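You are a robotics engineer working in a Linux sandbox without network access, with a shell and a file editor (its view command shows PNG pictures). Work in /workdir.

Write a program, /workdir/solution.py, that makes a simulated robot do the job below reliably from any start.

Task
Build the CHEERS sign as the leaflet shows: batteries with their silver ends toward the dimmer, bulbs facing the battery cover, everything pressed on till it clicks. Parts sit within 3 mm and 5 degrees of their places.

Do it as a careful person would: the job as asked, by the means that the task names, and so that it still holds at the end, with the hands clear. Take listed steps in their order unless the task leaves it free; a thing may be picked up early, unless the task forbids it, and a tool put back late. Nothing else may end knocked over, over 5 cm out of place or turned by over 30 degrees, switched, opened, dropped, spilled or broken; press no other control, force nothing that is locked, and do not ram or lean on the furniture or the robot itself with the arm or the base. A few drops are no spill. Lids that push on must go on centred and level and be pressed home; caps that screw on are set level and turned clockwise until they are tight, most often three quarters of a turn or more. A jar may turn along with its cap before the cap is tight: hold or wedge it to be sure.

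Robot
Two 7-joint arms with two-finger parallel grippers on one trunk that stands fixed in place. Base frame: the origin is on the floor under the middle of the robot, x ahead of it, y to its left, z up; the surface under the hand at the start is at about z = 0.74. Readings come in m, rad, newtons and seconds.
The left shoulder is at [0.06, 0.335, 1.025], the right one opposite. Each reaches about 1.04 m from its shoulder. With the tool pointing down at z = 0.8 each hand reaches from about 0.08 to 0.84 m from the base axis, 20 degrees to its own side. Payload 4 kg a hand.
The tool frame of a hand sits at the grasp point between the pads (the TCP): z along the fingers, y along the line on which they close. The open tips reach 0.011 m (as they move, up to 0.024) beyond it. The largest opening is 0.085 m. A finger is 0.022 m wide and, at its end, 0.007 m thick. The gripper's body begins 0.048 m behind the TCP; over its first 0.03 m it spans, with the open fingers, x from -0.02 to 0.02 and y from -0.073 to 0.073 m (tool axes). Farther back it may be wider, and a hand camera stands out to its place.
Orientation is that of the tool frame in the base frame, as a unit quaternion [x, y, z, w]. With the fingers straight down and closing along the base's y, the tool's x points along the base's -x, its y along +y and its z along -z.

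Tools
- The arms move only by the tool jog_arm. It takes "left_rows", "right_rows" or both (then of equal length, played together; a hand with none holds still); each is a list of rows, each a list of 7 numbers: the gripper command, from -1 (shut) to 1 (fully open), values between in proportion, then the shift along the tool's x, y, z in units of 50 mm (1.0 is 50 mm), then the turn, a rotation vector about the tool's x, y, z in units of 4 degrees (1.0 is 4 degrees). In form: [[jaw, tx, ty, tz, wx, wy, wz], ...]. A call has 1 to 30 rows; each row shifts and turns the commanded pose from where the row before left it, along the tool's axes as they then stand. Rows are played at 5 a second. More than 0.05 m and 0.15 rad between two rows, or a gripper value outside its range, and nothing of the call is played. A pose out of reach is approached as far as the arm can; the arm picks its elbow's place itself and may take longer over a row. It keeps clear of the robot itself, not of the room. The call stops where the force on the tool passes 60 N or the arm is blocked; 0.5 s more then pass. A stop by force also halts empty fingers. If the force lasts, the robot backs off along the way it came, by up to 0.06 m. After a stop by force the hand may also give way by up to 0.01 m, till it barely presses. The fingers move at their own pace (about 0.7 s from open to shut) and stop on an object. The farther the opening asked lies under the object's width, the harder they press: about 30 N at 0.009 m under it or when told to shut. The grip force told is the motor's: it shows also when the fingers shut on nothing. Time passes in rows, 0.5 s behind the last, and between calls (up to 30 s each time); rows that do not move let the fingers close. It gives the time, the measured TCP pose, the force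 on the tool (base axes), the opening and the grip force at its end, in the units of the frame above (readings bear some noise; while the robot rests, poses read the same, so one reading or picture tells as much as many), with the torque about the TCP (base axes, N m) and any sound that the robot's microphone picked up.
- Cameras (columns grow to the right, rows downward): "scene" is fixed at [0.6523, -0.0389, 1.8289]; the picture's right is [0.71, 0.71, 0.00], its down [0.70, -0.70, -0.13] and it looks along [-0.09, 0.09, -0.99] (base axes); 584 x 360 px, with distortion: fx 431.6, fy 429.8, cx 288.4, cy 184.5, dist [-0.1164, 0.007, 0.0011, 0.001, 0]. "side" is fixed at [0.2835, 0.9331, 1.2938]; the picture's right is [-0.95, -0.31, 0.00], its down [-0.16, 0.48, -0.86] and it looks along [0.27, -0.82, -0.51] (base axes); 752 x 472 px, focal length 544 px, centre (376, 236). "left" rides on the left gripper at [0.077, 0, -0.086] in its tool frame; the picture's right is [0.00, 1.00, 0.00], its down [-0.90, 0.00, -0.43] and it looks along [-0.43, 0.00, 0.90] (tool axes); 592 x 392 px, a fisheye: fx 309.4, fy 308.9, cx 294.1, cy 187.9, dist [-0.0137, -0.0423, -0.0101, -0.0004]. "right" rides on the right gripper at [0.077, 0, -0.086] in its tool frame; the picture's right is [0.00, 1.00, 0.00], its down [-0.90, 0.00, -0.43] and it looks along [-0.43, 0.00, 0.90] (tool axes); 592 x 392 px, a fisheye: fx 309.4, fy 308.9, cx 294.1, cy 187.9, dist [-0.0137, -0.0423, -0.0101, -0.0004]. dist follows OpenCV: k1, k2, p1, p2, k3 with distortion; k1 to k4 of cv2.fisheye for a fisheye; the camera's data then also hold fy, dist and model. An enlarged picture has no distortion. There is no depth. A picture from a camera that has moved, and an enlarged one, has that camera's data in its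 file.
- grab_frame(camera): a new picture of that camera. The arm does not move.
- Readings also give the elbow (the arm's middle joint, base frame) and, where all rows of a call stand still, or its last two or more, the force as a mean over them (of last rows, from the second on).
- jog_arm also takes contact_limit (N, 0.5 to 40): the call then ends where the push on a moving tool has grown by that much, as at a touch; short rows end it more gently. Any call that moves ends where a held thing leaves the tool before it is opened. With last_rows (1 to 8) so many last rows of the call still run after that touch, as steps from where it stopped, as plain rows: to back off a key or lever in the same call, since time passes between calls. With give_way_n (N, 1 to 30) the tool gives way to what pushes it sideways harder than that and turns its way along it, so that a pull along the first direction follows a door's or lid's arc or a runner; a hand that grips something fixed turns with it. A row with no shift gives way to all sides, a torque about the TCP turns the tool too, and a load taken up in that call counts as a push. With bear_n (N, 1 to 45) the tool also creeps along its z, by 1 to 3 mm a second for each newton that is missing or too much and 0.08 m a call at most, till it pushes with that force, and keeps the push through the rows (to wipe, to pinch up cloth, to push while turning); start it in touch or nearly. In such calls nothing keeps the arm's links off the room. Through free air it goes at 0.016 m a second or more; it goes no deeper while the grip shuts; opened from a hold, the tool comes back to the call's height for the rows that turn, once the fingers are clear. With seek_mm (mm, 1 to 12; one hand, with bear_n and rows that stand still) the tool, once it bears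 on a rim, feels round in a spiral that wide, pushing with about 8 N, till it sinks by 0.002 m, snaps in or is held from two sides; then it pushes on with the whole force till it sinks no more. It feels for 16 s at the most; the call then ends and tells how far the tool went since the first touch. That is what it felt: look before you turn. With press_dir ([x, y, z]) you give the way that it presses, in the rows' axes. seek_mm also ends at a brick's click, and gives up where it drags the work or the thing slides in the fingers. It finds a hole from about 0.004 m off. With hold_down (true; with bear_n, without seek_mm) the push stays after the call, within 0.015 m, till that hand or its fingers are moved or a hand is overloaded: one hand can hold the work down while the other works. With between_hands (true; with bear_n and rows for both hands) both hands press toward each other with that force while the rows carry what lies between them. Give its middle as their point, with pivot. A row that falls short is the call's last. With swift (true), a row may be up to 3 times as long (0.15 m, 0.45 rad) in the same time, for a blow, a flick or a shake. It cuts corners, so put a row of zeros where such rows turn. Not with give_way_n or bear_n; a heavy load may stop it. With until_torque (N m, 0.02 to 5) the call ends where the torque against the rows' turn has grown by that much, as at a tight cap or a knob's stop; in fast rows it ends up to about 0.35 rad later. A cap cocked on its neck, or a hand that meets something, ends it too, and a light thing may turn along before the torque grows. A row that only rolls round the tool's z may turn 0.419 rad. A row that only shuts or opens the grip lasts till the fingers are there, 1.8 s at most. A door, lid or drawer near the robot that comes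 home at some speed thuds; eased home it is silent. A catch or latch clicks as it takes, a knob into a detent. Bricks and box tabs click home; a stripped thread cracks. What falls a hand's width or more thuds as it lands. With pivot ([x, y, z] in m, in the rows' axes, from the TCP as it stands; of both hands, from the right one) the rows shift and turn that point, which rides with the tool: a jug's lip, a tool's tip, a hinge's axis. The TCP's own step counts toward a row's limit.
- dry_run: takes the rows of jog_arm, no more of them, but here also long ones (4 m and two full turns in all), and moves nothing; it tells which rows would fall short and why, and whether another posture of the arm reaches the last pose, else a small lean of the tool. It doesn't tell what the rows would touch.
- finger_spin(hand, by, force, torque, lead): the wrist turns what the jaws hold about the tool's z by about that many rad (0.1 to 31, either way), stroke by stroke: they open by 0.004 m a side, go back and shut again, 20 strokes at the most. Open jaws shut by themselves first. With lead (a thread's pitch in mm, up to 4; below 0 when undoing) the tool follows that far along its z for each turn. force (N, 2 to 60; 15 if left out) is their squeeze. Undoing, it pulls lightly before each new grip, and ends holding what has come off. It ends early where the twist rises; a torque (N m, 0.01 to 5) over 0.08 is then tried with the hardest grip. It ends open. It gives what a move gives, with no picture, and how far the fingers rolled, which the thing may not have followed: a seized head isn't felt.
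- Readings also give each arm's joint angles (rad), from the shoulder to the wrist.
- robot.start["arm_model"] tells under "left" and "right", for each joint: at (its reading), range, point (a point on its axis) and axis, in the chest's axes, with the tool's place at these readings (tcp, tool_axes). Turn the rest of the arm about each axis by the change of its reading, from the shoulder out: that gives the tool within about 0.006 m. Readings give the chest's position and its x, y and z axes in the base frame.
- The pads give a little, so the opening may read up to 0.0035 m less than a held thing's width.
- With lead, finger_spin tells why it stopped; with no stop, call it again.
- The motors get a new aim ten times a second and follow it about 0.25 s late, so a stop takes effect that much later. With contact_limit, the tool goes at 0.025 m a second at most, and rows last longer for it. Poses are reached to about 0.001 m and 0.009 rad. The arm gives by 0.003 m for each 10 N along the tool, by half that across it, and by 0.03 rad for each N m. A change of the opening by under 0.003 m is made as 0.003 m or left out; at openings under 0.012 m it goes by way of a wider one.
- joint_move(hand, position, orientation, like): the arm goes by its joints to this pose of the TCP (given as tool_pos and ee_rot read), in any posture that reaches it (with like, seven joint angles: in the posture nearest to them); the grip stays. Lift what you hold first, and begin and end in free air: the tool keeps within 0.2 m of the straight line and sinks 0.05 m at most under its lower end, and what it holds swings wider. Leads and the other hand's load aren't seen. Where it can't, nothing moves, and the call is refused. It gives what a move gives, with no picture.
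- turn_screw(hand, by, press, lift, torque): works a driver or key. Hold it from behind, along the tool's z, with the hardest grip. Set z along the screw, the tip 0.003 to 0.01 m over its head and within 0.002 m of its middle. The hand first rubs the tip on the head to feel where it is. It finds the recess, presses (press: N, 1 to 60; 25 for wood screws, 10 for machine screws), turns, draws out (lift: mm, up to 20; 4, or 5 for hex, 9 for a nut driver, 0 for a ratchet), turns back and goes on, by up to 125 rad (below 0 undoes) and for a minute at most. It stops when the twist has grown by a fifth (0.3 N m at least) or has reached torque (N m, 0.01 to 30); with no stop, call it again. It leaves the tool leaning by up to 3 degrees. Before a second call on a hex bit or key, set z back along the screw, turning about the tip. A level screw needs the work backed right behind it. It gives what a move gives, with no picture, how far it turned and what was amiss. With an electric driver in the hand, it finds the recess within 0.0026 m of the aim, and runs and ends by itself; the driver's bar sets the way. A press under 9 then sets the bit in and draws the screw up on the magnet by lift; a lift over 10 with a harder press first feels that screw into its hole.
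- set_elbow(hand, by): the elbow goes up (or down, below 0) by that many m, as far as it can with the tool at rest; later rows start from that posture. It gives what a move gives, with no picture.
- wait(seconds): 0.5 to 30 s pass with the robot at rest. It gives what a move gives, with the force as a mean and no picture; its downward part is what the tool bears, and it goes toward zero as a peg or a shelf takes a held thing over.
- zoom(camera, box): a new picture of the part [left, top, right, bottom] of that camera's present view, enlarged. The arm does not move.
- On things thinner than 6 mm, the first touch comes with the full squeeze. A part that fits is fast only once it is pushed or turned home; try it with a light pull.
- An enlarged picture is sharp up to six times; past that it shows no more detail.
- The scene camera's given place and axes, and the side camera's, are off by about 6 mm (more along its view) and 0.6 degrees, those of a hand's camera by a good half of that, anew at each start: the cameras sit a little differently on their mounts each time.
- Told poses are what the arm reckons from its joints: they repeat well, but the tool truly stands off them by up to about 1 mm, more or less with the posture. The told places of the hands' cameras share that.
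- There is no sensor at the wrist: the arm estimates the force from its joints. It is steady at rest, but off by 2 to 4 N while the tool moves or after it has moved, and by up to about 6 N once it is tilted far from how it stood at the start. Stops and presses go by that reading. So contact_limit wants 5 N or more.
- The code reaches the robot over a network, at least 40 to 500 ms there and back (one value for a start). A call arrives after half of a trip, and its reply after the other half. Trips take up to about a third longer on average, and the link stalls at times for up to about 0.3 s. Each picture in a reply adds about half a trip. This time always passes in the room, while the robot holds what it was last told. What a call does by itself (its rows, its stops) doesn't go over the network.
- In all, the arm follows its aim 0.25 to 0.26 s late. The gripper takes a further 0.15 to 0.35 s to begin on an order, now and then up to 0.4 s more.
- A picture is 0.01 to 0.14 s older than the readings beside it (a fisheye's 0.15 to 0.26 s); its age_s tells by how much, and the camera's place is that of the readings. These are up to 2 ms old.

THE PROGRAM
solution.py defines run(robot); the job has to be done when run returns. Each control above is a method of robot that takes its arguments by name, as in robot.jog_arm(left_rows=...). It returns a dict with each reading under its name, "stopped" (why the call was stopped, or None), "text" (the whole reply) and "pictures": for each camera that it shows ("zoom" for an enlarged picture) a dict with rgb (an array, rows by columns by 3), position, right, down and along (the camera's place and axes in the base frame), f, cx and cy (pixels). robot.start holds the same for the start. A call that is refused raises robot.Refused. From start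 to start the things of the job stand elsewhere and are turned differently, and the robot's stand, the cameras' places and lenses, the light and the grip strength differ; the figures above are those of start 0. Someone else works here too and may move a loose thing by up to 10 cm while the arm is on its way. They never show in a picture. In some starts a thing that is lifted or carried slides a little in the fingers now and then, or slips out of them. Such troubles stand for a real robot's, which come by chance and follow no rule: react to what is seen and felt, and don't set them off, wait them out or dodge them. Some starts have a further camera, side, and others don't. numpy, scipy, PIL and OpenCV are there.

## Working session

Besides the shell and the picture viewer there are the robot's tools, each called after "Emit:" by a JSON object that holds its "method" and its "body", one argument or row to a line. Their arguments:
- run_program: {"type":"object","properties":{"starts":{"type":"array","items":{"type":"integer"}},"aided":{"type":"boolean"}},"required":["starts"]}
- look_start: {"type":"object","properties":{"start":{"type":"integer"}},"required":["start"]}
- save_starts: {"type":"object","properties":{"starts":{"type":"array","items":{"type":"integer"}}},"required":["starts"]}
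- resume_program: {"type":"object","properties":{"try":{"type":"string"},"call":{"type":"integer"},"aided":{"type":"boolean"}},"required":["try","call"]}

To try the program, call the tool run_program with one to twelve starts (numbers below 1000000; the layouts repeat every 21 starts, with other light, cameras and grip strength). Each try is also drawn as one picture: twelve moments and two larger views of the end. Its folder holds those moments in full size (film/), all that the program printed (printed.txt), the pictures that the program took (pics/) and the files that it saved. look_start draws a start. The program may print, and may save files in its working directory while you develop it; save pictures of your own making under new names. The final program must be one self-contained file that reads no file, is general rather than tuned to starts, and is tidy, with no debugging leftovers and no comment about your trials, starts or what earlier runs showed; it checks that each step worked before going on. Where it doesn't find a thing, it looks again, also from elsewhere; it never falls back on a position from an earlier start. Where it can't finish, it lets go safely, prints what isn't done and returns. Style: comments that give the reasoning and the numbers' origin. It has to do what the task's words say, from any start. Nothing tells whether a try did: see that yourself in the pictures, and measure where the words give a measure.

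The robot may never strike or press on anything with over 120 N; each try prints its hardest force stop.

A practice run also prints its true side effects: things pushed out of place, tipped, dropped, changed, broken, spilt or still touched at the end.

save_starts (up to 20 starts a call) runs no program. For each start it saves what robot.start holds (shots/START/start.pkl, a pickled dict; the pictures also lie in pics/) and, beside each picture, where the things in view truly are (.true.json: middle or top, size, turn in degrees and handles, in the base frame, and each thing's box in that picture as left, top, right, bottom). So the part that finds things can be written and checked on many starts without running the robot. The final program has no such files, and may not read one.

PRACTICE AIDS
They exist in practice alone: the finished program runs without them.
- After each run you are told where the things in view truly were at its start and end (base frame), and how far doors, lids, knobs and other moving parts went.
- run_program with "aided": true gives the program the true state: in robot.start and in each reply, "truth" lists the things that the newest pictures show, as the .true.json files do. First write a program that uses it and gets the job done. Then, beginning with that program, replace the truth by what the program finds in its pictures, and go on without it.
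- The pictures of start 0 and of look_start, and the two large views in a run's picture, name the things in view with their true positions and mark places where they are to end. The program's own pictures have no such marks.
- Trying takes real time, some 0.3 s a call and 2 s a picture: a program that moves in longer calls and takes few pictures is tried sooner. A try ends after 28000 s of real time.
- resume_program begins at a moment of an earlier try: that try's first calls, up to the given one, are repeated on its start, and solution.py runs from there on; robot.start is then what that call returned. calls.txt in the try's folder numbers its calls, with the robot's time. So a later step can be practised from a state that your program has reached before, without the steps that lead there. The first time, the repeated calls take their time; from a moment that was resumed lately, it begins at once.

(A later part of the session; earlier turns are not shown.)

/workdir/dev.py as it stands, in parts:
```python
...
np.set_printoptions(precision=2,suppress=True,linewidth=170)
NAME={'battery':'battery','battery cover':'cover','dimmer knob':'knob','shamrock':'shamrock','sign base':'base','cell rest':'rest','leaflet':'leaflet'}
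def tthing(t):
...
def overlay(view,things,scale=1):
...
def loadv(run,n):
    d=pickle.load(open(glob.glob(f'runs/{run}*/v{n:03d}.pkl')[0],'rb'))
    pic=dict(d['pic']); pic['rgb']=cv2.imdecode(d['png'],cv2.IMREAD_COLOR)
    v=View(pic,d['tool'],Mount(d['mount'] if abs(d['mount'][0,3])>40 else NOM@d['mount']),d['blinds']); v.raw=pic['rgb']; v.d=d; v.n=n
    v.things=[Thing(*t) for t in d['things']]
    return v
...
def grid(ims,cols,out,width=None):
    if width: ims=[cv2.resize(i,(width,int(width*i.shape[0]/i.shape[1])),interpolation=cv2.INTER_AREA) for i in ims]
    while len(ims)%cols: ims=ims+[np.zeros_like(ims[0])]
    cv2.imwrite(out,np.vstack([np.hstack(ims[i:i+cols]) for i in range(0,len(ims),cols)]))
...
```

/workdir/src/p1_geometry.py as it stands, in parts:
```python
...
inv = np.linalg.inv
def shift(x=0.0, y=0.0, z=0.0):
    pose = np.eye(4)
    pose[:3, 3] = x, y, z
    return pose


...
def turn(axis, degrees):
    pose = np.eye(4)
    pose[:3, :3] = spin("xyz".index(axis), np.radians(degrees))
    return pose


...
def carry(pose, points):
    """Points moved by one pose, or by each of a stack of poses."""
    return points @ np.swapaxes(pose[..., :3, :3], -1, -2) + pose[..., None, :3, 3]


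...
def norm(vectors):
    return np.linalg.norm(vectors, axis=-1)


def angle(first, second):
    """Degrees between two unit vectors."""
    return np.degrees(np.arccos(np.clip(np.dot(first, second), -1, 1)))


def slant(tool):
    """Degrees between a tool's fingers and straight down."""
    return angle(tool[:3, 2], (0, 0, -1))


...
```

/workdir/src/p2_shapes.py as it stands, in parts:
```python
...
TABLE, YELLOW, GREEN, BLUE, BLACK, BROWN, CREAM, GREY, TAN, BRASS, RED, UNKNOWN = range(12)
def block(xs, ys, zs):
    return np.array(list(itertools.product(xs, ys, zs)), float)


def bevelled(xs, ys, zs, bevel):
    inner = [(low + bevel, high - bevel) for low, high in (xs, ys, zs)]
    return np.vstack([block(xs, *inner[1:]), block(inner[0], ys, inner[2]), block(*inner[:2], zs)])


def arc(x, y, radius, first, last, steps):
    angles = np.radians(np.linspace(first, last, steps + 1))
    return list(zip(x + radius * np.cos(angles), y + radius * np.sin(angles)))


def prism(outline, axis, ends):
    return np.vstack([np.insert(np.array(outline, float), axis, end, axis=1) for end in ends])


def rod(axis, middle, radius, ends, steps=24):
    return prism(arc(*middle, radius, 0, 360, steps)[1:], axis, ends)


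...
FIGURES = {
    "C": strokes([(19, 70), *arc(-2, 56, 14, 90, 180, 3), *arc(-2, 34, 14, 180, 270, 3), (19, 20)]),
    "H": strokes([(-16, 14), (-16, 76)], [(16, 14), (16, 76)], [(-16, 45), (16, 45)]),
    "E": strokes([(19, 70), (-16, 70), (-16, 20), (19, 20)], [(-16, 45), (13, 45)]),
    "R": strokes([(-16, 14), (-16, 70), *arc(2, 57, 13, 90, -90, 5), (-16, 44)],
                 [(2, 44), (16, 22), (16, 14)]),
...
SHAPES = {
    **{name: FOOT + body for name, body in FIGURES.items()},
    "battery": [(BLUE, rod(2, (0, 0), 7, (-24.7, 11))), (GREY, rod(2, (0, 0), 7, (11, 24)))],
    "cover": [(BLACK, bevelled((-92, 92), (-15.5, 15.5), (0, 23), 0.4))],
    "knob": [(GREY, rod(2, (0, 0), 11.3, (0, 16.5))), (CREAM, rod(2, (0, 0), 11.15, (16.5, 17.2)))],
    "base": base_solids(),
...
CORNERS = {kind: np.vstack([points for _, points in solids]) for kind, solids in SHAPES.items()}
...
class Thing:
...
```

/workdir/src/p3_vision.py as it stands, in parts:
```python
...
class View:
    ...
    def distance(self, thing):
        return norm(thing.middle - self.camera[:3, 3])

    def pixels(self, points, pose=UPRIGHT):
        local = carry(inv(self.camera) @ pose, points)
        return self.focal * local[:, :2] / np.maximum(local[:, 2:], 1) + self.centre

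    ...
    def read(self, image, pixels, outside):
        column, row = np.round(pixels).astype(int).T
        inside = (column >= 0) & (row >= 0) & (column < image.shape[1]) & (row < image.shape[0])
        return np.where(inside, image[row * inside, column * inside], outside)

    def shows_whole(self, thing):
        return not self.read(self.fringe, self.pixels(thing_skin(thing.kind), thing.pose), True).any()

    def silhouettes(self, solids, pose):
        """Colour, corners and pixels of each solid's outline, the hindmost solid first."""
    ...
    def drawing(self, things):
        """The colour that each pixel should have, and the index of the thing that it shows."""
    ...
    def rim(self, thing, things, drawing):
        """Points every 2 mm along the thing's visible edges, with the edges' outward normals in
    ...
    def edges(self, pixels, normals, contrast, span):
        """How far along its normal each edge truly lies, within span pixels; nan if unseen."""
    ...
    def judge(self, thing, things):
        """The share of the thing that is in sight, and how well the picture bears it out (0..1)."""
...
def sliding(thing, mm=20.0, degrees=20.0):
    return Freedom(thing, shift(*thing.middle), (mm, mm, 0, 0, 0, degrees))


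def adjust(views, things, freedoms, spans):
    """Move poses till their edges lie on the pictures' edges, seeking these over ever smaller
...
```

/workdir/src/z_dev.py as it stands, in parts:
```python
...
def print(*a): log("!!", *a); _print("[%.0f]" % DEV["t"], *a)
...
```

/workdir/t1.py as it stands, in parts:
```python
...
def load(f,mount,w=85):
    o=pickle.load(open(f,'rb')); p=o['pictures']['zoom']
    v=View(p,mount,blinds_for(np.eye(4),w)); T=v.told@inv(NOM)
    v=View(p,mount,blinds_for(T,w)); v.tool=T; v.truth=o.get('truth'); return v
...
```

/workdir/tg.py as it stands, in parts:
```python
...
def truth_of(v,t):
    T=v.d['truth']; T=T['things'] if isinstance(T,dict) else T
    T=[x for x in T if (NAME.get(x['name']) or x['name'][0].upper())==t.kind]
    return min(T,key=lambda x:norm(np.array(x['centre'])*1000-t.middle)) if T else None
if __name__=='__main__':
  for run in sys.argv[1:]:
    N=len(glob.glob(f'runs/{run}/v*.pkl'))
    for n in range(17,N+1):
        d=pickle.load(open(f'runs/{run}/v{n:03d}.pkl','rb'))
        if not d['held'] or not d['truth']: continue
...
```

```bash
cd /workdir && export OMP_NUM_THREADS=1; cat > crop.py <<'E'
# python crop.py kind run:n ... -> enlarged crops of the nearest thing of a kind, after a fresh fit
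from dev import *
from tg import truth_of
kind=sys.argv[1]; ims=[]
for a in sys.argv[2:]:
    run,n=a.split(':'); v=loadv(run,int(n)); th=v.things
    if v.d['held']: i,g,m=v.d['held']; th[i].pose=v.d['tool']@g
    t=min([t for t in th if t.kind==kind],key=v.distance)
    if not v.d['held'] or th[v.d['held'][0]] is not t: adjust([v],th,[sliding(t)],(6,3,1.5,1))
    c=truth_of(v,t) if v.d['truth'] else None
    if c: print(a,'err in own frame',(t.pose[:3,:3].T@(t.middle-np.array(c['centre'])*1000)).round(1),'size',c['size'],'dist %.0f'%v.distance(t))
    im=overlay(v,th,3); px=v.pixels(CORNERS[kind],t.pose)*3; c=(px.min(0)+px.max(0))/2; r=np.ptp(px,axis=0).max()/2+30
    M=np.array([[300/r,0,300-c[0]*300/r],[0,300/r,300-c[1]*300/r]]); im=cv2.warpAffine(im,M,(600,600),flags=cv2.INTER_LINEAR)
    cv2.putText(im,a,(5,25),0,.7,(0,255,255),2); ims.append(im)
grid(ims,3,'v/a.png')
E
grep -n "TAKE.* E " runs/016_start11/log.txt runs/016_start7/log.txt | cut -c1-150; python crop.py E 016_start11:60 016_start11:63 016_start11:67 016_start11:69 016_start11:68 016_start11:70
```

```text
runs/016_start11/log.txt:160:[ 739.2] TAKE right E [593.9 -17.7 750.6] yaw -118.2 up [ 0.    1.   -0.03] pinch 1 slant 33 lean 0 open 61
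runs/016_start11/log.txt:166:[ 785.5] TAKE left E [404.4 170.2 778. ] yaw -150.0 up [0. 0. 1.] pinch 0 slant 0 lean 0 open 32
runs/016_start11/log.txt:180:[ 836.3] TAKE left E [496.4 584.2 750.6] yaw -5.5 up [ 0.    1.   -0.03] pinch 1 slant 33 lean 0 open 61
runs/016_start11/log.txt:188:[ 889.7] TAKE left E [404.2 329.7 778. ] yaw 180.0 up [0. 0. 1.] pinch 0 slant 0 lean 0 open 32
runs/016_start11/log.txt:214:[ 999.9] TAKE left E [579.1 224.8 814.2] yaw -89.7 up [0.01 0.02 1.  ] pinch 0 slant 1 lean 1 open 32
runs/016_start11/log.txt:217:[1020.6] TAKE left E [579.1 224.8 814.2] yaw -89.7 up [0.01 0.02 1.  ] pinch 0 slant 16 lean 1 open 32
runs/016_start11/log.txt:220:[1041.6] TAKE left E [579.1 224.8 814.2] yaw -89.7 up [0.01 0.02 1.  ] pinch 0 slant 1 lean -1 open 32
runs/016_start11/log.txt:223:[1071.6] TAKE left E [579.1 224.8 814.2] yaw -89.7 up [0.01 0.02 1.  ] pinch 0 slant 16 lean -1 open 32
runs/016_start11/log.txt:226:[1092.6] TAKE left E [579.1 224.8 814.2] yaw -89.7 up [0.01 0.02 1.  ] pinch 0 slant 17 lean 5 open 32
runs/016_start7/log.txt:172:[ 854.1] TAKE left E [416.4 382.5 750.6] yaw -126.5 up [ 0.    1.   -0.03] pinch 1 slant 0 lean 0 open 61
runs/016_start7/log.txt:178:[ 892.8] TAKE left E [455.4 219.9 750.6] yaw -150.0 up [ 0.    1.   -0.03] pinch 1 slant 33 lean 0 open 61
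runs/016_start7/log.txt:183:[ 939.3] TAKE left E [457.8 138.8 778. ] yaw 180.0 up [0. 0. 1.] pinch 0 slant 0 lean 0 open 32
runs/016_start7/log.txt:195:[ 993.0] TAKE right E [ 777.2 -183.1  750.6] yaw 35.7 up [ 0.    1.   -0.03] pinch 1 slant 16 lean 0 open 61
runs/016_start7/log.txt:202:[1038.0] TAKE left E [455.2 -19.8 750.6] yaw 30.0 up [ 0.    1.   -0.03] pinch 1 slant 33 lean 0 open 61
runs/016_start7/log.txt:208:[1091.1] TAKE right E [457.7  59.  778. ] yaw 0.0 up [0. 0. 1.] pinch 0 slant 16 lean 0 open 32
016_start11:60 err in own frame [ 0.7 -0.4 -0.3] size [0.047, 0.023, 0.076] dist 346
016_start11:63 err in own frame [ 2.3 -0.3  0. ] size [0.047, 0.023, 0.076] dist 192
016_start11:67 err in own frame [-0.5 -0.4 -1.1] size [0.047, 0.023, 0.076] dist 147
016_start11:69 err in own frame [-0.5  1.7  0. ] size [0.047, 0.023, 0.076] dist 189
016_start11:68 err in own frame [ 0.9 -0.7 -0.2] size [0.047, 0.023, 0.076] dist 105
016_start11:70 err in own frame [ 2.4 -1.1  0.1] size [0.047, 0.023, 0.076] dist 135
```

View /workdir/v/a.png

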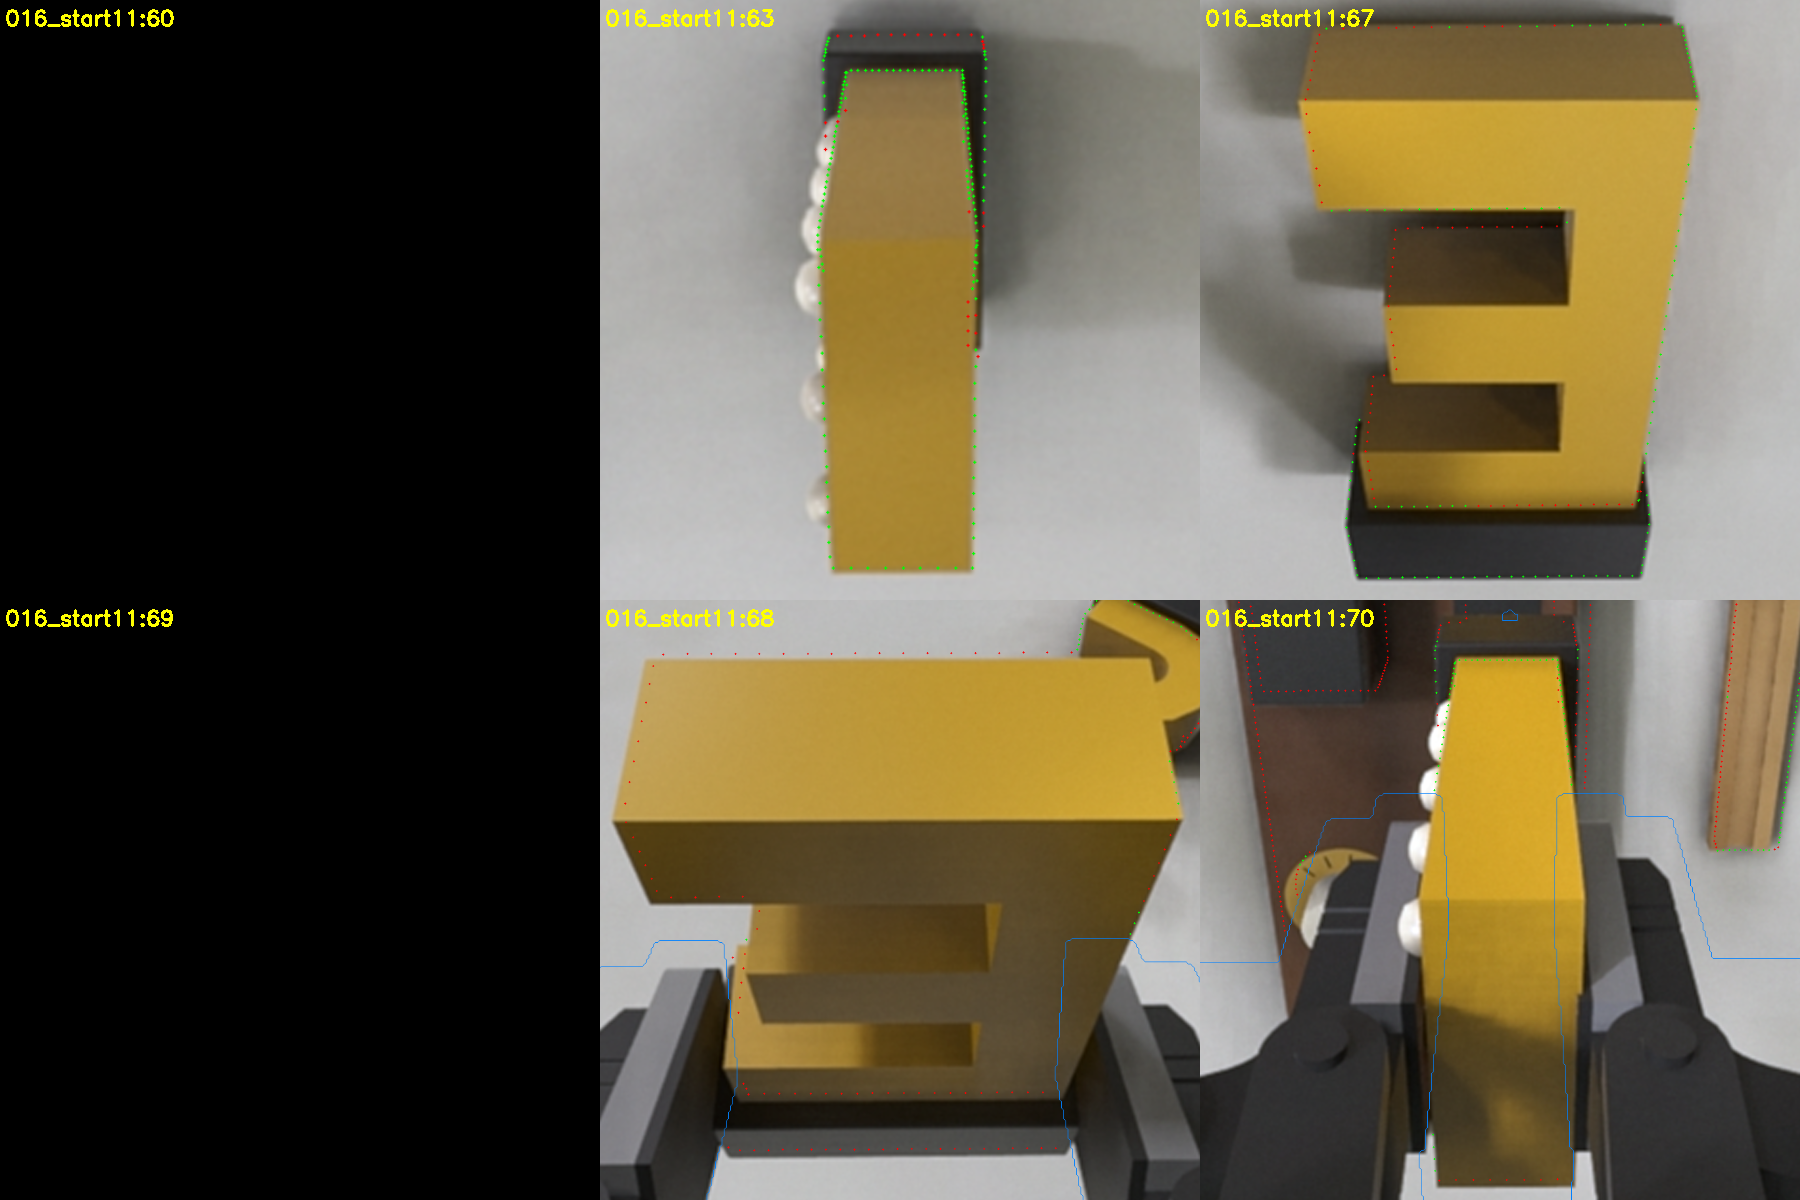

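```bash
cd /workdir && export OMP_NUM_THREADS=1; cat > shapefit.py <<'E'
from dev import *
from scipy.optimize import least_squares
import scipy.sparse as sp
P0=dict(W=12,front=-8.2,back=8.2,fx=23.5,fy=11.5,fz=14,
 Cx=-16,Ce=19,Ct=70,Cb=20,Cr=14, Hx=16,Ht=76,Hm=45, Ex=-16,Ee=19,Em=13,Et=70,Eb=20,Ez=45,
 Rx=-16,Rt=70,Rm=44,Rc=2,Rr=13,Rl=2,Rf=16,Rk=22, Se=19,Sc=3,Sr=12.5,St=70,Sb=20, lx=12,lz=44.5,lt=62.5,lr=10.4,sw=4.5,
 bl=-24.7,bm=11,br=7,cx=92,cy=15.5,cz=23)
def build(p):
    g=type('g',(),p); B=(g.front,g.back)
    def st(*paths):
        solids=[]
        for path in map(np.array,paths):
            along=np.diff(path,axis=0)/norm(np.diff(path,axis=0))[:,None]
            across=np.vstack([along[0],along,along[-1]])@[[0,1],[-1,0]]
            m=across[:-1]+across[1:]; m*=g.W/norm(m)[:,None]**2
            for i in range(len(path)-1):
                solids.append((YELLOW,prism(np.vstack([path[i:i+2]+m[i:i+2],path[i:i+2]-m[i:i+2]]),1,B)))
        return solids
    F=[(BLACK,bevelled((-g.fx,g.fx),(-g.fy,g.fy),(0,g.fz),0.3))]
    def ell(x,z,a,b,f,l,n): return [(x+a*u,z+b*w) for u,w in arc(0,0,1,f,l,n)]
    Sm=(g.St+g.Sb)/2; Sh=(g.St-g.Sb)/4
    return {
    "C":F+st([(g.Ce,g.Ct),*arc(g.Cx+g.Cr,g.Ct-g.Cr,g.Cr,90,180,3),*arc(g.Cx+g.Cr,g.Cb+g.Cr,g.Cr,180,270,3),(g.Ce,g.Cb)]),
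    "H":F+st([(-g.Hx,g.fz),(-g.Hx,g.Ht)],[(g.Hx,g.fz),(g.Hx,g.Ht)],[(-g.Hx,g.Hm),(g.Hx,g.Hm)]),
    "E":F+st([(g.Ee,g.Et),(g.Ex,g.Et),(g.Ex,g.Eb),(g.Ee,g.Eb)],[(g.Ex,g.Ez),(g.Em,g.Ez)]),
    "R":F+st([(g.Rx,g.fz),(g.Rx,g.Rt),*ell(g.Rc,(g.Rt+g.Rm)/2,g.Rr,(g.Rt-g.Rm)/2,90,-90,5),(g.Rx,g.Rm)],[(g.Rl,g.Rm),(g.Rf,g.Rk),(g.Rf,g.fz)]),
    "S":F+st([(g.Se,g.St),*ell(-g.Sc,Sm+Sh,g.Sr,Sh,90,270,5),*ell(g.Sc,Sm-Sh,g.Sr,Sh,90,-90,5),(-g.Se,g.Sb)]),
    "shamrock":F+[(GREEN,block((-g.sw,g.sw),B,(g.fz,54))),(GREEN,block((-7,7),B,(42,55))),*[(GREEN,rod(1,l,g.lr,B,16)) for l in((-g.lx,g.lz),(g.lx,g.lz),(0,g.lt))]],
    "battery":[(BLUE,rod(2,(0,0),g.br,(g.bl,g.bm))),(GREY,rod(2,(0,0),g.br,(g.bm,24)))],
    "cover":[(BLACK,bevelled((-g.cx,g.cx),(-g.cy,g.cy),(0,g.cz),0.4))]}
def observe(v,t,th):
    P,N,C=v.rim(t,th,v.drawing(th)); px=v.pixels(P,t.pose); e=v.edges(px,N,C,max(3,int(2.2*v.focal/v.distance(t)))); k=np.isfinite(e)
    P,N,f=P[k],N[k],((px*N).sum(1)+e)[k]
    # each point as a blend of two corners
    A=[];K=np.vstack([c for _,c in SHAPES[t.kind]]); E=[]
    for _,c,_ in v.silhouettes(SHAPES[t.kind],t.pose):
        idx=[int(np.argmin(norm(K-q))) for q in c]; E+=list(zip(idx,np.roll(idx,-1)))
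    E=np.array(E); a,b=K[E[:,0]],K[E[:,1]]; u=np.clip(np.einsum('pec,ec->pe',P[:,None]-a,b-a)/(norm(b-a)**2+1e-9),0,1)
    j=norm(a+u[...,None]*(b-a)-P[:,None]).argmin(1); u=u[np.arange(len(P)),j]
    return dict(cam=v.camera,f=v.focal,c=v.centre,kind=t.kind,pose=t.pose,mid=t.middle,E=E[j],u=u,N=N,found=f,d=v.distance(t))
def collect(runs):
    O=[]
    for run in runs:
        for n in range(17,len(glob.glob(f'runs/{run}/v*.pkl'))+1):
            d=pickle.load(open(f'runs/{run}/v{n:03d}.pkl','rb'))
            if d['held']: continue
            v=loadv(run,n); th=v.things
            for t in th:
                if t.seat is None and t.kind in (*FIGURES,'battery','cover') and v.distance(t)<260 and v.shows_whole(t) and t.bottom<741:
                    adjust([v],th,[sliding(t)],(6,3,1.5,1))
                    if v.judge(t,th)[1]>0.75: O.append(observe(v,t,th))
    return O
if __name__=='__main__':
    import os
    if not os.path.exists('shapeobs.pkl'): pickle.dump(collect([os.path.basename(r) for r in sorted(glob.glob('runs/01[36]_*'))]),open('shapeobs.pkl','wb'))
    O=pickle.load(open('shapeobs.pkl','rb')); names=list(P0); import collections
    print(collections.Counter((o['kind'],abs(o['pose'][2,2])>.9) for o in O))
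    def res(o,K,q):
        P=K[o['kind']]; P=P[o['E'][:,0]]*(1-o['u'])[:,None]+P[o['E'][:,1]]*o['u'][:,None]
        T=shift(*o['mid'])@shift(q[0],q[1],q[3])@turn('z',q[2])@shift(*-o['mid'])@o['pose']; L=carry(inv(o['cam'])@T,P)
        return ((o['f']*L[:,:2]/L[:,2:]+o['c'])*o['N']).sum(1)-o['found']
    def KK(x): return {k:np.vstack([c for _,c in s]) for k,s in build(dict(zip(names,x))).items()}
    x=np.array([P0[k] for k in names],float); x0=x.copy(); Q=np.zeros((len(O),4)); n=len(x)
    for it in range(8):
        K=KK(x); Ks=[KK(x+1e-3*e) for e in np.eye(n)]; H=np.eye(n)/4; g=(x-x0)/4; back=[]; tot=[]
        for o,q in zip(O,Q):
            r=res(o,K,q); w=1/((1.5 if it<2 else .5)**2+r**2)/9; tot.append(np.fmin(abs(r),2).mean())
            J=np.array([res(o,k,q)-r for k in Ks]).T*1e3; Jq=np.array([res(o,K,q+1e-3*e)-r for e in np.eye(4)]).T*1e3
            pr=np.diag([.01,.01,.01,4]); A=np.linalg.inv(Jq.T*w@Jq+pr); B=J.T*w@Jq; gq=Jq.T*w@r+pr@q
            H+=J.T*w@J-B@A@B.T; g+=J.T*w@r-B@A@gq; back.append((A,B,gq))
        dx=-np.linalg.solve(H,g); x+=dx
        for q,(A,B,gq) in zip(Q,back): q-=A@(gq+B.T@dx)
        print(it,np.mean(tot))
    sd=np.sqrt(np.diag(np.linalg.inv(H)))
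    print('  '.join('%s %.2f(%.1f)±%.2f'%(k,a,b,s) for k,a,b,s in zip(names,x,x0,sd))); print('dz',Q[:,3].mean())
E
time python shapefit.py
```

```text
Counter({('battery', np.False_): 44, ('E', np.False_): 36, ('shamrock', np.False_): 32, ('C', np.False_): 17, ('H', np.True_): 17, ('S', np.False_): 17, ('shamrock', np.True_): 16, ('E', np.True_): 15, ('H', np.False_): 12, ('R', np.False_): 12, ('cover', np.True_): 10, ('C', np.True_): 10, ('R', np.True_): 6, ('S', np.True_): 6})
0 0.6512326613488973
1 0.49658999760602235
2 0.4886305413745217
3 0.4641543633975487
4 0.45843601947674756
5 0.4566474927132669
6 0.45599909565579366
7 0.45573374854530835
W 12.03(12.0)±0.02  front -8.18(-8.2)±0.02  back 8.19(8.2)±0.02  fx 23.45(23.5)±0.01  fy 11.41(11.5)±0.02  fz 13.85(14.0)±0.03  Cx -16.07(-16.0)±0.06  Ce 20.15(19.0)±0.06  Ct 70.16(70.0)±0.07  Cb 19.95(20.0)±0.07  Cr 12.98(14.0)±0.11  Hx 16.13(16.0)±0.02  Ht 76.15(76.0)±0.07  Hm 44.98(45.0)±0.07  Ex -15.10(-16.0)±0.04  Ee 20.12(19.0)±0.04  Em 14.08(13.0)±0.04  Et 70.11(70.0)±0.05  Eb 19.92(20.0)±0.04  Ez 45.05(45.0)±0.05  Rx -16.07(-16.0)±0.07  Rt 70.06(70.0)±0.09  Rm 43.90(44.0)±0.11  Rc 2.05(2.0)±0.23  Rr 12.57(13.0)±0.24  Rl 1.80(2.0)±0.19  Rf 16.07(16.0)±0.08  Rk 21.87(22.0)±0.22  Se 19.11(19.0)±0.04  Sc 3.34(3.0)±0.13  Sr 12.18(12.5)±0.15  St 70.12(70.0)±0.07  Sb 19.94(20.0)±0.06  lx 11.94(12.0)±0.03  lz 44.06(44.5)±0.04  lt 62.15(62.5)±0.06  lr 10.54(10.4)±0.02  sw 4.60(4.5)±0.02  bl -24.53(-24.7)±0.31  bm 10.38(11.0)±0.31  br 6.77(7.0)±0.02  cx 93.02(92.0)±0.71  cy 15.49(15.5)±0.12  cz 21.39(23.0)±1.26
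dz 0.012096212596310447
real	0m37.330s
user	0m35.302s
sys	0m1.941s
```

```bash
cd /workdir && export OMP_NUM_THREADS=1; python - <<'E'
from ed import *
print(open('ed.py').read())
E
cat > tg2.py <<'E'
# held things: prior against truth, outliers only
from dev import *
from tg import truth_of
import types
for run in [r[5:] for r in sorted(glob.glob('runs/01[2-9]_*')+glob.glob('runs/0[2-9]?_*'))]:
    for n in range(17,len(glob.glob(f'runs/{run}/v*.pkl'))+1):
        d=pickle.load(open(f'runs/{run}/v{n:03d}.pkl','rb'))
        if not d['held'] or not d['truth']: continue
        i,g,m=d['held']; t=Thing(d['things'][i][0],d['tool']@g); c=truth_of(types.SimpleNamespace(d=d),t)
        if not c: print(run,n,t.kind,'no truth'); continue
        e=d['tool'][:3,:3].T@(np.array(c['centre'])*1000-t.middle); tl=angle(t.pose[:3,2],(0,0,1))
        if norm(e)>3.2 or (t.kind!='battery' and abs(tl-c['tilt'])>2.5): print(run,n,t.kind,'pinch',m,'truth-prior in tool',e.round(1),'tilt mine %.0f true %d'%(tl,c['tilt']),'slant %.0f w %.1f'%(slant(d['tool']),d['width']))
E
python tg2.py
```

```text
def sub(f,a,b,n=1):
    s=open(f).read(); assert s.count(a)>=1,(f,a); assert n==0 or s.count(a)==n,(f,a,s.count(a)); open(f,'w').write(s.replace(a,b))
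def between(f,a,b,new):
    s=open(f).read(); assert s.count(a)==1,(f,a,s.count(a)); i=s.index(a); j=s.index(b,i+1) if b else len(s); open(f,'w').write(s[:i]+new+s[j:])
P1,P2,P3,P4,P5,P6,P7,DV='src/p1_geometry.py src/p2_shapes.py src/p3_vision.py src/p4_table.py src/p5_arm.py src/p6_planner.py src/p7_job.py src/z_dev.py'.split()

012_start0 50 C pinch (0, 0, 50) truth-prior in tool [ 2.1  0.2 -5.2] tilt mine 0 true 0 slant 0 w 17.5
012_start0 55 H pinch (0, 0, 13) truth-prior in tool [14.9 -0.  -0.5] tilt mine 92 true 92 slant 0 w 44.1
012_start0 62 H pinch (0, 0, 50) truth-prior in tool [3.1 1.4 0.1] tilt mine 0 true 0 slant 0 w 17.5
012_start0 63 H pinch (0, 0, 50) truth-prior in tool [ 2.2  0.5 -1.9] tilt mine 0 true 7 slant 7 w 17.5
012_start0 66 H pinch (0, 0, 50) truth-prior in tool [ 4.7  0.6 -3.1] tilt mine 0 true 20 slant 1 w 17.5
012_start0 67 H pinch (0, 0, 50) truth-prior in tool [ 5.   0.9 -3.4] tilt mine 31 true 55 slant 30 w 17.5
012_start0 68 H pinch (0, 0, 50) truth-prior in tool [ 5.4  0.5 -3.4] tilt mine 31 true 55 slant 30 w 17.5
012_start0 69 H pinch (0, 0, 50) truth-prior in tool [ 4.6  0.3 -2.8] tilt mine 31 true 55 slant 31 w 17.5
012_start0 70 H pinch (0, 0, 50) truth-prior in tool [ 5.9  0.8 -3. ] tilt mine 31 true 55 slant 30 w 17.5
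012_start0 71 H pinch (0, 0, 50) truth-prior in tool [ 5.3  0.6 -3.5] tilt mine 31 true 55 slant 30 w 17.5
012_start0 72 H pinch (0, 0, 50) truth-prior in tool [ 5.3  1.  -2.9] tilt mine 31 true 54 slant 30 w 17.5
012_start0 73 H pinch (0, 0, 50) truth-prior in tool [ 4.7  1.1 -2.2] tilt mine 0 true 20 slant 0 w 17.5
012_start0 74 H pinch (0, 0, 50) truth-prior in tool [ 5.4  0.6 -2.4] tilt mine 31 true 55 slant 30 w 17.5
012_start0 75 H pinch (0, 0, 50) truth-prior in tool [ 5.3  0.3 -1.8] tilt mine 31 true 55 slant 30 w 17.5
012_start0 76 H pinch (0, 0, 50) truth-prior in tool [ 5.4  0.4 -1.6] tilt mine 31 true 55 slant 31 w 17.5
012_start0 77 H pinch (0, 0, 50) truth-prior in tool [ 5.2  0.9 -2.2] tilt mine 31 true 55 slant 30 w 17.5
012_start0 78 H pinch (0, 0, 50) truth-prior in tool [ 5.4  0.2 -2. ] tilt mine 31 true 55 slant 30 w 17.5
012_start0 79 H pinch (0, 0, 50) truth-prior in tool [ 6.1  0.7 -1.8] tilt mine 31 true 54 slant 30 w 17.5
012_start0 80 H pinch (0, 0, 50) truth-prior in tool [5.  0.8 0. ] tilt mine 0 true 19 slant 0 w 17.5
012_start0 81 H pinch (0, 0, 50) truth-prior in tool [ 5.   1.6 -0.7] tilt mine 31 true 54 slant 30 w 17.5
012_start0 82 H pinch (0, 0, 50) truth-prior in tool [ 5.1  1.6 -0.5] tilt mine 31 true 53 slant 30 w 17.5
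012_start0 83 H pinch (0, 0, 50) truth-prior in tool [5.6 0.3 0.2] tilt mine 31 true 54 slant 31 w 17.5
012_start0 84 H pinch (0, 0, 50) truth-prior in tool [4.6 0.4 0. ] tilt mine 31 true 53 slant 30 w 17.5
012_start0 85 H pinch (0, 0, 50) truth-prior in tool [5.4 0.9 0.2] tilt mine 31 true 53 slant 30 w 17.5
012_start0 86 H pinch (0, 0, 50) truth-prior in tool [ 5.   0.9 -0.5] tilt mine 31 true 53 slant 30 w 17.5
012_start0 87 H pinch (0, 0, 50) truth-prior in tool [5.2 0.6 1. ] tilt mine 0 true 20 slant 1 w 17.5
012_start0 88 H pinch (0, 0, 50) truth-prior in tool [6.  1.  0.8] tilt mine 31 true 54 slant 30 w 17.5
012_start0 89 H pinch (0, 0, 50) truth-prior in tool [5.5 1.  0.9] tilt mine 31 true 54 slant 30 w 17.5
012_start0 90 H pinch (0, 0, 50) truth-prior in tool [5.6 0.6 0.8] tilt mine 31 true 54 slant 31 w 17.5
012_start0 91 H pinch (0, 0, 50) truth-prior in tool [5.5 0.9 1. ] tilt mine 31 true 54 slant 30 w 17.5
012_start0 92 H pinch (0, 0, 50) truth-prior in tool [5.8 0.9 0.5] tilt mine 31 true 54 slant 30 w 17.5
012_start0 93 H pinch (0, 0, 50) truth-prior in tool [5.4 1.1 1. ] tilt mine 31 true 54 slant 30 w 17.5
012_start0 94 H pinch (0, 0, 50) truth-prior in tool [4.6 1.2 1.7] tilt mine 0 true 19 slant 1 w 17.5
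012_start0 95 H pinch (0, 0, 50) truth-prior in tool [5.8 1.1 2.4] tilt mine 31 true 53 slant 30 w 17.5
012_start0 96 H pinch (0, 0, 50) truth-prior in tool [5.3 1.  2.1] tilt mine 31 true 53 slant 30 w 17.5
012_start0 97 H pinch (0, 0, 50) truth-prior in tool [5.9 0.7 1.8] tilt mine 31 true 53 slant 31 w 17.5
012_start0 98 H pinch (0, 0, 50) truth-prior in tool [5.8 0.4 2. ] tilt mine 31 true 53 slant 30 w 17.5
012_start0 99 H pinch (0, 0, 50) truth-prior in tool [5.8 0.5 2.5] tilt mine 31 true 53 slant 30 w 17.5
012_start0 100 H pinch (0, 0, 50) truth-prior in tool [5.1 0.9 2.4] tilt mine 31 true 52 slant 30 w 17.5
012_start0 101 H pinch (0, 0, 50) truth-prior in tool [5.  1.7 3.8] tilt mine 0 true 19 slant 0 w 17.5
012_start0 102 H pinch (0, 0, 50) truth-prior in tool [6.1 1.2 4.4] tilt mine 31 true 53 slant 30 w 17.5
012_start0 103 H pinch (0, 0, 50) truth-prior in tool [6.  0.8 3.5] tilt mine 31 true 53 slant 30 w 17.5
012_start0 104 H pinch (0, 0, 50) truth-prior in tool [5.7 0.5 3.4] tilt mine 31 true 53 slant 31 w 17.5
012_start0 105 H pinch (0, 0, 50) truth-prior in tool [5.8 1.1 4. ] tilt mine 31 true 53 slant 30 w 17.5
012_start0 106 H pinch (0, 0, 50) truth-prior in tool [6.2 0.8 3.7] tilt mine 31 true 53 slant 30 w 17.5
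012_start0 107 H pinch (0, 0, 50) truth-prior in tool [5.8 0.7 3.9] tilt mine 31 true 52 slant 30 w 17.5
012_start0 108 H pinch (0, 0, 50) truth-prior in tool [5.5 0.6 4.7] tilt mine 1 true 18 slant 0 w 17.5
012_start0 109 H pinch (0, 0, 50) truth-prior in tool [6.4 0.5 5. ] tilt mine 31 true 53 slant 30 w 17.5
012_start0 110 H pinch (0, 0, 50) truth-prior in tool [6.4 0.7 4.8] tilt mine 31 true 53 slant 30 w 17.5
012_start0 111 H pinch (0, 0, 50) truth-prior in tool [6.1 0.6 5.2] tilt mine 31 true 53 slant 30 w 17.5
012_start0 112 H pinch (0, 0, 50) truth-prior in tool [6.2 0.5 4.7] tilt mine 31 true 53 slant 30 w 17.5
012_start0 113 H pinch (0, 0, 50) truth-prior in tool [5.9 1.1 5.5] tilt mine 31 true 53 slant 30 w 17.5
012_start0 114 H pinch (0, 0, 50) truth-prior in tool [6.  0.5 5.4] tilt mine 31 true 52 slant 30 w 17.5
012_start0 115 H pinch (0, 0, 50) truth-prior in tool [5.9 0.9 5.9] tilt mine 0 true 19 slant 0 w 17.5
012_start0 116 H pinch (0, 0, 50) truth-prior in tool [6.8 1.2 7. ] tilt mine 31 true 53 slant 30 w 17.8
012_start0 117 H pinch (0, 0, 50) truth-prior in tool [6.1 0.7 6.8] tilt mine 31 true 53 slant 30 w 17.5
012_start0 118 H pinch (0, 0, 50) truth-prior in tool [6.1 0.5 6.5] tilt mine 31 true 53 slant 31 w 17.5
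012_start0 119 H pinch (0, 0, 50) truth-prior in tool [7.  1.  7.4] tilt mine 31 true 53 slant 30 w 17.5
012_start0 120 H pinch (0, 0, 50) truth-prior in tool [6.3 0.8 6.5] tilt mine 31 true 53 slant 30 w 17.5
012_start0 121 H pinch (0, 0, 50) truth-prior in tool [6.6 1.1 6.7] tilt mine 31 true 52 slant 30 w 17.5
012_start0 122 H pinch (0, 0, 50) truth-prior in tool [5.5 1.  8.1] tilt mine 0 true 18 slant 0 w 17.5
012_start0 123 H pinch (0, 0, 50) truth-prior in tool [ 0.6  2.  10.7] tilt mine 1 true 1 slant 2 w 17.5
012_start0 124 H pinch (0, 0, 50) truth-prior in tool [-1.5  0.9 13.6] tilt mine 0 true 0 slant 2 w 17.5
012_start0 125 H pinch (0, 0, 50) truth-prior in tool [-1.8  1.1 13.2] tilt mine 0 true 0 slant 3 w 17.5
013_start4 32 cover pinch (0, 0, 14) truth-prior in tool [-0.2 -1.6 -0.6] tilt mine 0 true 5 slant 8 w 32.0
013_start4 33 cover pinch (0, 0, 14) truth-prior in tool [ 0.2 -1.   0.1] tilt mine 0 true 5 slant 10 w 32.0
013_start4 56 H pinch (0, -0.7, 50) truth-prior in tool [-1.   0.4  2.2] tilt mine 0 true 3 slant 0 w 17.7
013_start4 57 H pinch (0, -0.7, 50) truth-prior in tool [-2.8  1.4  2.4] tilt mine 0 true 3 slant 0 w 17.7
013_start4 60 E pinch (0, 0, 13) truth-prior in tool [1.2 0.9 2.2] tilt mine 0 true 4 slant 59 w 47.3
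013_start4 92 shamrock pinch (0, -0.7, 50) truth-prior in tool [ 0.3 -0.5  3.4] tilt mine 0 true 1 slant 0 w 17.7
013_start5 32 cover pinch (0, 0, 14) truth-prior in tool [-1.1 -0.6  0.5] tilt mine 0 true 8 slant 16 w 32.4
013_start5 33 cover pinch (0, 0, 14) truth-prior in tool [-2.  -1.1  0.6] tilt mine 0 true 8 slant 18 w 32.4
016_start10 30 cover pinch (0, 0, 14) truth-prior in tool [-0.1  1.   0.5] tilt mine 0 true 16 slant 0 w 34.1
016_start10 31 cover pinch (0, 0, 14) truth-prior in tool [-1.2  2.1 -5. ] tilt mine 0 true 16 slant 0 w 34.1
016_start10 32 cover pinch (0, 0, 14) truth-prior in tool [-0.5  2.4 -4.3] tilt mine 0 true 15 slant 1 w 34.1
016_start10 33 cover pinch (0, 0, 14) truth-prior in tool [-0.9  2.1 -4.6] tilt mine 0 true 14 slant 3 w 33.6
016_start11 71 E pinch (0, -0.7, 50) truth-prior in tool [ 3.   1.  -0.4] tilt mine 0 true 3 slant 3 w 17.7
016_start11 72 E pinch (0, -0.7, 50) truth-prior in tool [ 2.6  0.6 -0.7] tilt mine 0 true 3 slant 3 w 17.7
016_start11 73 E pinch (0, -0.7, 50) truth-prior in tool [ 3.7  0.8 -0.4] tilt mine 0 true 3 slant 3 w 17.7
016_start6 33 cover pinch (0, 0, 14) truth-prior in tool [ 0.1 -0.5  0.3] tilt mine 0 true 6 slant 8 w 32.0
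016_start6 34 cover pinch (0, 0, 14) truth-prior in tool [-0.1 -0.3  1.1] tilt mine 0 true 6 slant 10 w 32.0
016_start6 52 C pinch (0, -0.7, 50) truth-prior in tool [ 0.1 -0.5 -0.6] tilt mine 0 true 3 slant 3 w 17.5
016_start6 57 C pinch (0, -0.7, 50) truth-prior in tool [-0.6 -0.3  0.3] tilt mine 0 true 3 slant 3 w 17.5
016_start6 95 S pinch (0, -0.7, 50) truth-prior in tool [-0.3  1.2  0.5] tilt mine 0 true 3 slant 3 w 17.5
016_start7 33 cover pinch (0, 0, 14) truth-prior in tool [-1.1  1.5 -0.4] tilt mine 0 true 16 slant 0 w 34.1
016_start7 34 cover pinch (0, 0, 14) truth-prior in tool [-0.9  1.5  0.2] tilt mine 0 true 16 slant 3 w 33.6
016_start7 35 cover pinch (0, 0, 14) truth-prior in tool [-0.6  2.  -3.5] tilt mine 0 true 15 slant 0 w 33.6
016_start7 36 cover pinch (0, 0, 14) truth-prior in tool [-0.3  2.3 -3.9] tilt mine 0 true 15 slant 1 w 33.6
016_start8 41 shamrock pinch (0, 0, 13) truth-prior in tool [-34.6  -0.   21.4] tilt mine 0 true 0 slant 59 w 44.8
016_start8 53 C pinch (0, 0, 13) truth-prior in tool [-2.8 -0.1  2.9] tilt mine 0 true 0 slant 59 w 46.7
016_start8 59 C pinch (0, -0.7, 50) truth-prior in tool [ 2.5  0.3 17. ] tilt mine 0 true 21 slant 0 w 17.6
016_start8 60 C pinch (0, -0.7, 50) truth-prior in tool [ 3.6 -0.6 17.1] tilt mine 0 true 23 slant 1 w 17.6
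016_start8 61 C pinch (0, -0.7, 50) truth-prior in tool [ 4.6  0.  16.6] tilt mine 0 true 23 slant 1 w 17.6
016_start8 62 C pinch (0, -0.7, 50) truth-prior in tool [ 2.1  0.3 18.3] tilt mine 0 true 20 slant 2 w 17.6
016_start8 63 C pinch (0, -0.7, 50) truth-prior in tool [ 3.8  0.1 17.8] tilt mine 0 true 20 slant 3 w 17.6
016_start8 64 C pinch (0, -0.7, 50) truth-prior in tool [ 2.8  0.  17.3] tilt mine 0 true 22 slant 4 w 17.6
016_start8 65 C pinch (0, -0.7, 50) truth-prior in tool [ 3.5 -0.6 17.4] tilt mine 0 true 23 slant 5 w 17.6
016_start8 66 C pinch (0, -0.7, 50) truth-prior in tool [ 4.   0.2 18.1] tilt mine 0 true 24 slant 6 w 17.6
016_start8 67 C pinch (0, -0.7, 50) truth-prior in tool [ 1.1 -0.2 17.3] tilt mine 0 true 19 slant 6 w 17.6
016_start8 68 C pinch (0, -0.7, 50) truth-prior in tool [ 1.9 -0.2 17.4] tilt mine 0 true 20 slant 7 w 17.6
016_start8 69 C pinch (0, -0.7, 50) truth-prior in tool [ 2.1  0.2 17.2] tilt mine 0 true 20 slant 7 w 17.6
016_start9 82 E pinch (0, -0.7, 50) truth-prior in tool [2.  0.2 7. ] tilt mine 0 true 2 slant 2 w 17.5
016_start9 83 E pinch (0, -0.7, 50) truth-prior in tool [ 2.2 -0.3  6.6] tilt mine 1 true 2 slant 2 w 17.5
016_start9 84 E pinch (0, -0.7, 50) truth-prior in tool [1.8 0.2 6.4] tilt mine 5 true 5 slant 5 w 17.5
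016_start9 86 E pinch (0, -0.7, 50) truth-prior in tool [-0.1  0.6  7.4] tilt mine 0 true 0 slant 0 w 17.5
```

```bash
cd /workdir && for r in 016_start9 013_start4; do grep -B5 -A4 "slipped out" runs/$r/log.txt | cut -c1-175; done; python lg.py 016_start10 540 720 all | cut -c1-170 | grep -v "base True" | head -60
```

```text
[ 559.1]    truth shamrock [0.582, 0.439, 0.802] -90.0 0 mine [582.  438.1 802.5]
[ 559.1] TAKE right C [369.5  15.1 750.6] yaw -92.5 up [ 0.    1.   -0.03] pinch 1 slant 0 lean 0 open 61
[ 580.3]       lower h 0.1 False err [-0.4  0.1] [-0.2  0.2  0.1]
[ 584.4]  PUT C [435.  169.1 750.6] yaw -150.0 up [ 0.    1.   -0.03]
[ 588.4]       ~ joint_move {} stopped (right hand): the held thing left the tool; the commanded pose is now the measured one
[ 590.3] !! Setback: the C has slipped out of the fingers
[ 590.3] SEARCH C count(0)
[ 599.9]    v49  + new C [428.1 114.8 750.6] yaw -150.0 up [ 0.    1.   -0.03] 1.00 0.92
[ 599.9] TAKE left C [428.1 114.8 750.6] yaw -150.0 up [ 0.    1.   -0.03] pinch 1 slant 33 lean 0 open 61
[ 613.1]    v50  base True [1.5 2.  0.  0.  0.  0.2] 0.19 0.99
--
[ 821.2]    confirmed H after 1
[ 821.2]    truth h letter [0.582, 0.331, 0.804] -90.0 0 mine [582.2 330.7 804. ]
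[ 821.2] TAKE left E [478.2 598.4 750.6] yaw 45.6 up [ 0.    1.   -0.03] pinch 1 slant 33 lean 0 open 61
[ 843.9]       lower h -0.6 True err [-0.2  0.3] [-0.3 -0.1 -0. ]
[ 847.5]       ~ jog_arm {} stopped in row 6 (left hand): the held thing left the tool; the commanded pose is now the measured one
[ 849.4] !! Setback: the E has slipped out of the fingers
[ 849.4] TAKE right E [525.8 -87.9 750.6] yaw 5.2 up [ 0.    1.   -0.03] pinch 1 slant 33 lean 0 open 61
[ 869.6]       lower h -0.7 False err [0.1 0.5] [-0.1  0.  -0.2]
[ 873.4]  PUT E [406.8 169.3 778. ] yaw -150.0 up [0. 0. 1.]
[ 873.4]       ~ refused joint_move it found no way there; nothing moved
[ 876.9]       ~ joint_move {} stopped (right hand): the held thing left the tool; the commanded pose is now the measured one
[ 878.6] !! Setback: the E has slipped out of the fingers
[ 878.6] SEARCH E count(0)
[ 882.8]    v64  + new E [506.9  -7.1 750.6] yaw 90.4 up [ 0.    1.   -0.03] 1.00 0.89
[ 882.8] TAKE right E [506.9  -7.1 750.6] yaw 90.4 up [ 0.    1.   -0.03] pinch 1 slant 0 lean 0 open 61
[ 890.7]    v65  base True [-4.3  0.6  0.   0.   0.  -0. ] 0.14 0.98
[1068.0]    truth r letter [0.632, 0.069, 0.804] -90.0 0 mine [632.7  68.6 804. ]
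[1068.0] TAKE left S [764.4 373.1 750.6] yaw -77.2 up [ 0.    1.   -0.03] pinch 1 slant 8 lean 0 open 61
[1088.2]       lower h 0.1 True err [0.2 0.1] [0.  0.1 0.2]
[1091.7]  PUT S [455.4 149.5 750.6] yaw -90.0 up [ 0.    1.   -0.03]
[1094.8]       ~ joint_move {} heard: thud / stopped (left hand): the held thing left the tool; the commanded pose is now the measured one
[1096.4] !! Setback: the S has slipped out of the fingers
[1096.4] SEARCH S 0
[1100.8]    v81  + new S [804.8 340.9 750.6] yaw -90.6 up [ 0.    1.   -0.03] 1.00 0.92
[1100.8] TAKE left S [804.8 340.9 750.6] yaw -90.6 up [ 0.    1.   -0.03] pinch 1 slant 33 lean 0 open 61
[1121.2]       lower h 0.5 False err [0.7 0.1] [ 0.2 -0.1  0.1]
== runs/016_start10
[ 548.3] lower h -0.1 True err [-0.3 0.1] [ 0. -0.1 -0.1]
[ 552.6] PUT shamrock [460.3 190.5 776.5] yaw 180.0 std
[ 571.1] v44 grip [-0.3 0.2 17.9] d [-0. 0.2 -0. ] [-0. 0. 0.] 0.72 0.86 w 46.8
[ 580.3] ~ jog_arm {'contact_limit': 6} stopped in row 5 (right hand): touch
[ 580.3] lower h 22.1 False err [ 0.4 -0.9] [ 0.4 -0.3 -0. ]
[ 580.3] !! Setback: the shamrock met something above the table
[ 580.3] PUT shamrock [425.2 189. 776.5] yaw -150.0 std
[ 586.5] v45 grip [-0.3 -0.1 17.9] d [ 0. -0.2 0. ] [ 0. -0. 0.] 0.79 0.74 w 46.8
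[ 595.2] ~ jog_arm {'contact_limit': 6} stopped in row 4 (right hand): touch
[ 595.2] lower h 20.9 False err [-0.4 0.5] [0.3 0.1 0. ]
[ 595.2] !! Setback: the shamrock met something above the table
[ 596.6] PUT shamrock [425.2 189. 776.5] yaw 180.0 std
[ 605.6] v46 grip [-0.2 0.1 17.9] d [0. 0.2 0. ] [-0. 0. 0.] 0.80 0.83 w 46.8
[ 614.4] ~ jog_arm {'contact_limit': 6} stopped in row 5 (right hand): touch
[ 614.4] lower h 21.1 False err [0.4 0.8] [ 0.1 -0.2 0.3]
[ 614.4] !! Setback: the shamrock met something above the table
[ 615.8] PUT shamrock [488.1 189.8 776.5] yaw 150.0 std
[ 623.5] v47 grip [-0.2 0.1 17.9] d [ 0. -0. 0.] [ 0. -0. 0.] 0.71 0.95 w 46.8
[ 632.3] ~ jog_arm {'contact_limit': 6} stopped in row 3 (right hand): touch
[ 632.3] lower h 26.5 False err [-0.4 -0.9] [-0.3 0.1 -0.1]
[ 632.3] !! Setback: the shamrock met something above the table
[ 632.3] PUT shamrock [455.9 151. 776.5] yaw 180.0 std
[ 637.8] v48 grip [-0.3 0.1 17.9] d [-0. -0. 0.] [-0. 0. 0.] 0.74 0.94 w 46.8
[ 648.3] ~ jog_arm {'contact_limit': 6} stopped in row 3 (right hand): touch
[ 648.3] lower h 24.9 False err [0.5 0.4] [-0.2 0.1 -0.3]
[ 648.3] !! Setback: the shamrock met something above the table
[ 648.3] PUT shamrock [395.6 189.5 776.5] yaw 180.0 std
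[ 652.2] v49 grip [-0.2 0.1 17.9] d [0. 0. 0.] [-0. 0. -0.] 0.80 0.78 w 46.8
[ 661.9] ~ jog_arm {'contact_limit': 6} stopped in row 10 (right hand): touch
[ 663.6] ~ jog_arm {'contact_limit': 6} stopped in row 4 (right hand): touch
[ 663.6] lower h 8.1 False err [0.7 0.4] [ 0.2 -0.1 -0. ]
[ 667.7] TAKE left shamrock [395.6 189.5 776.5] yaw 180.0 std pinch 0 slant 0 lean 0 open 32
[ 682.2] v50 + new H [467. 165.5 750.6] yaw -108.2 down 1.00 0.94
[ 697.3] lower h -0.2 True err [0.8 0.3] [0. 0. 0.2]
[ 701.4] FIT shamrock
[ 707.5] v51 grip [-1.1 0.1 14. ] d [-0.3 0.1 0. ] [ 0. -0.2 -0. ] 0.32 0.96 w 17.5
[ 715.5] lower h -0.1 False err [-0.3 0.1] [-0.2 0.2 -0. ]
[ 716.9] v52 grip [-1. 0.1 14. ] d [ 0. 0.1 -0. ] [ 0. -0.1 -0. ] 0.29 0.97 w 17.5
```

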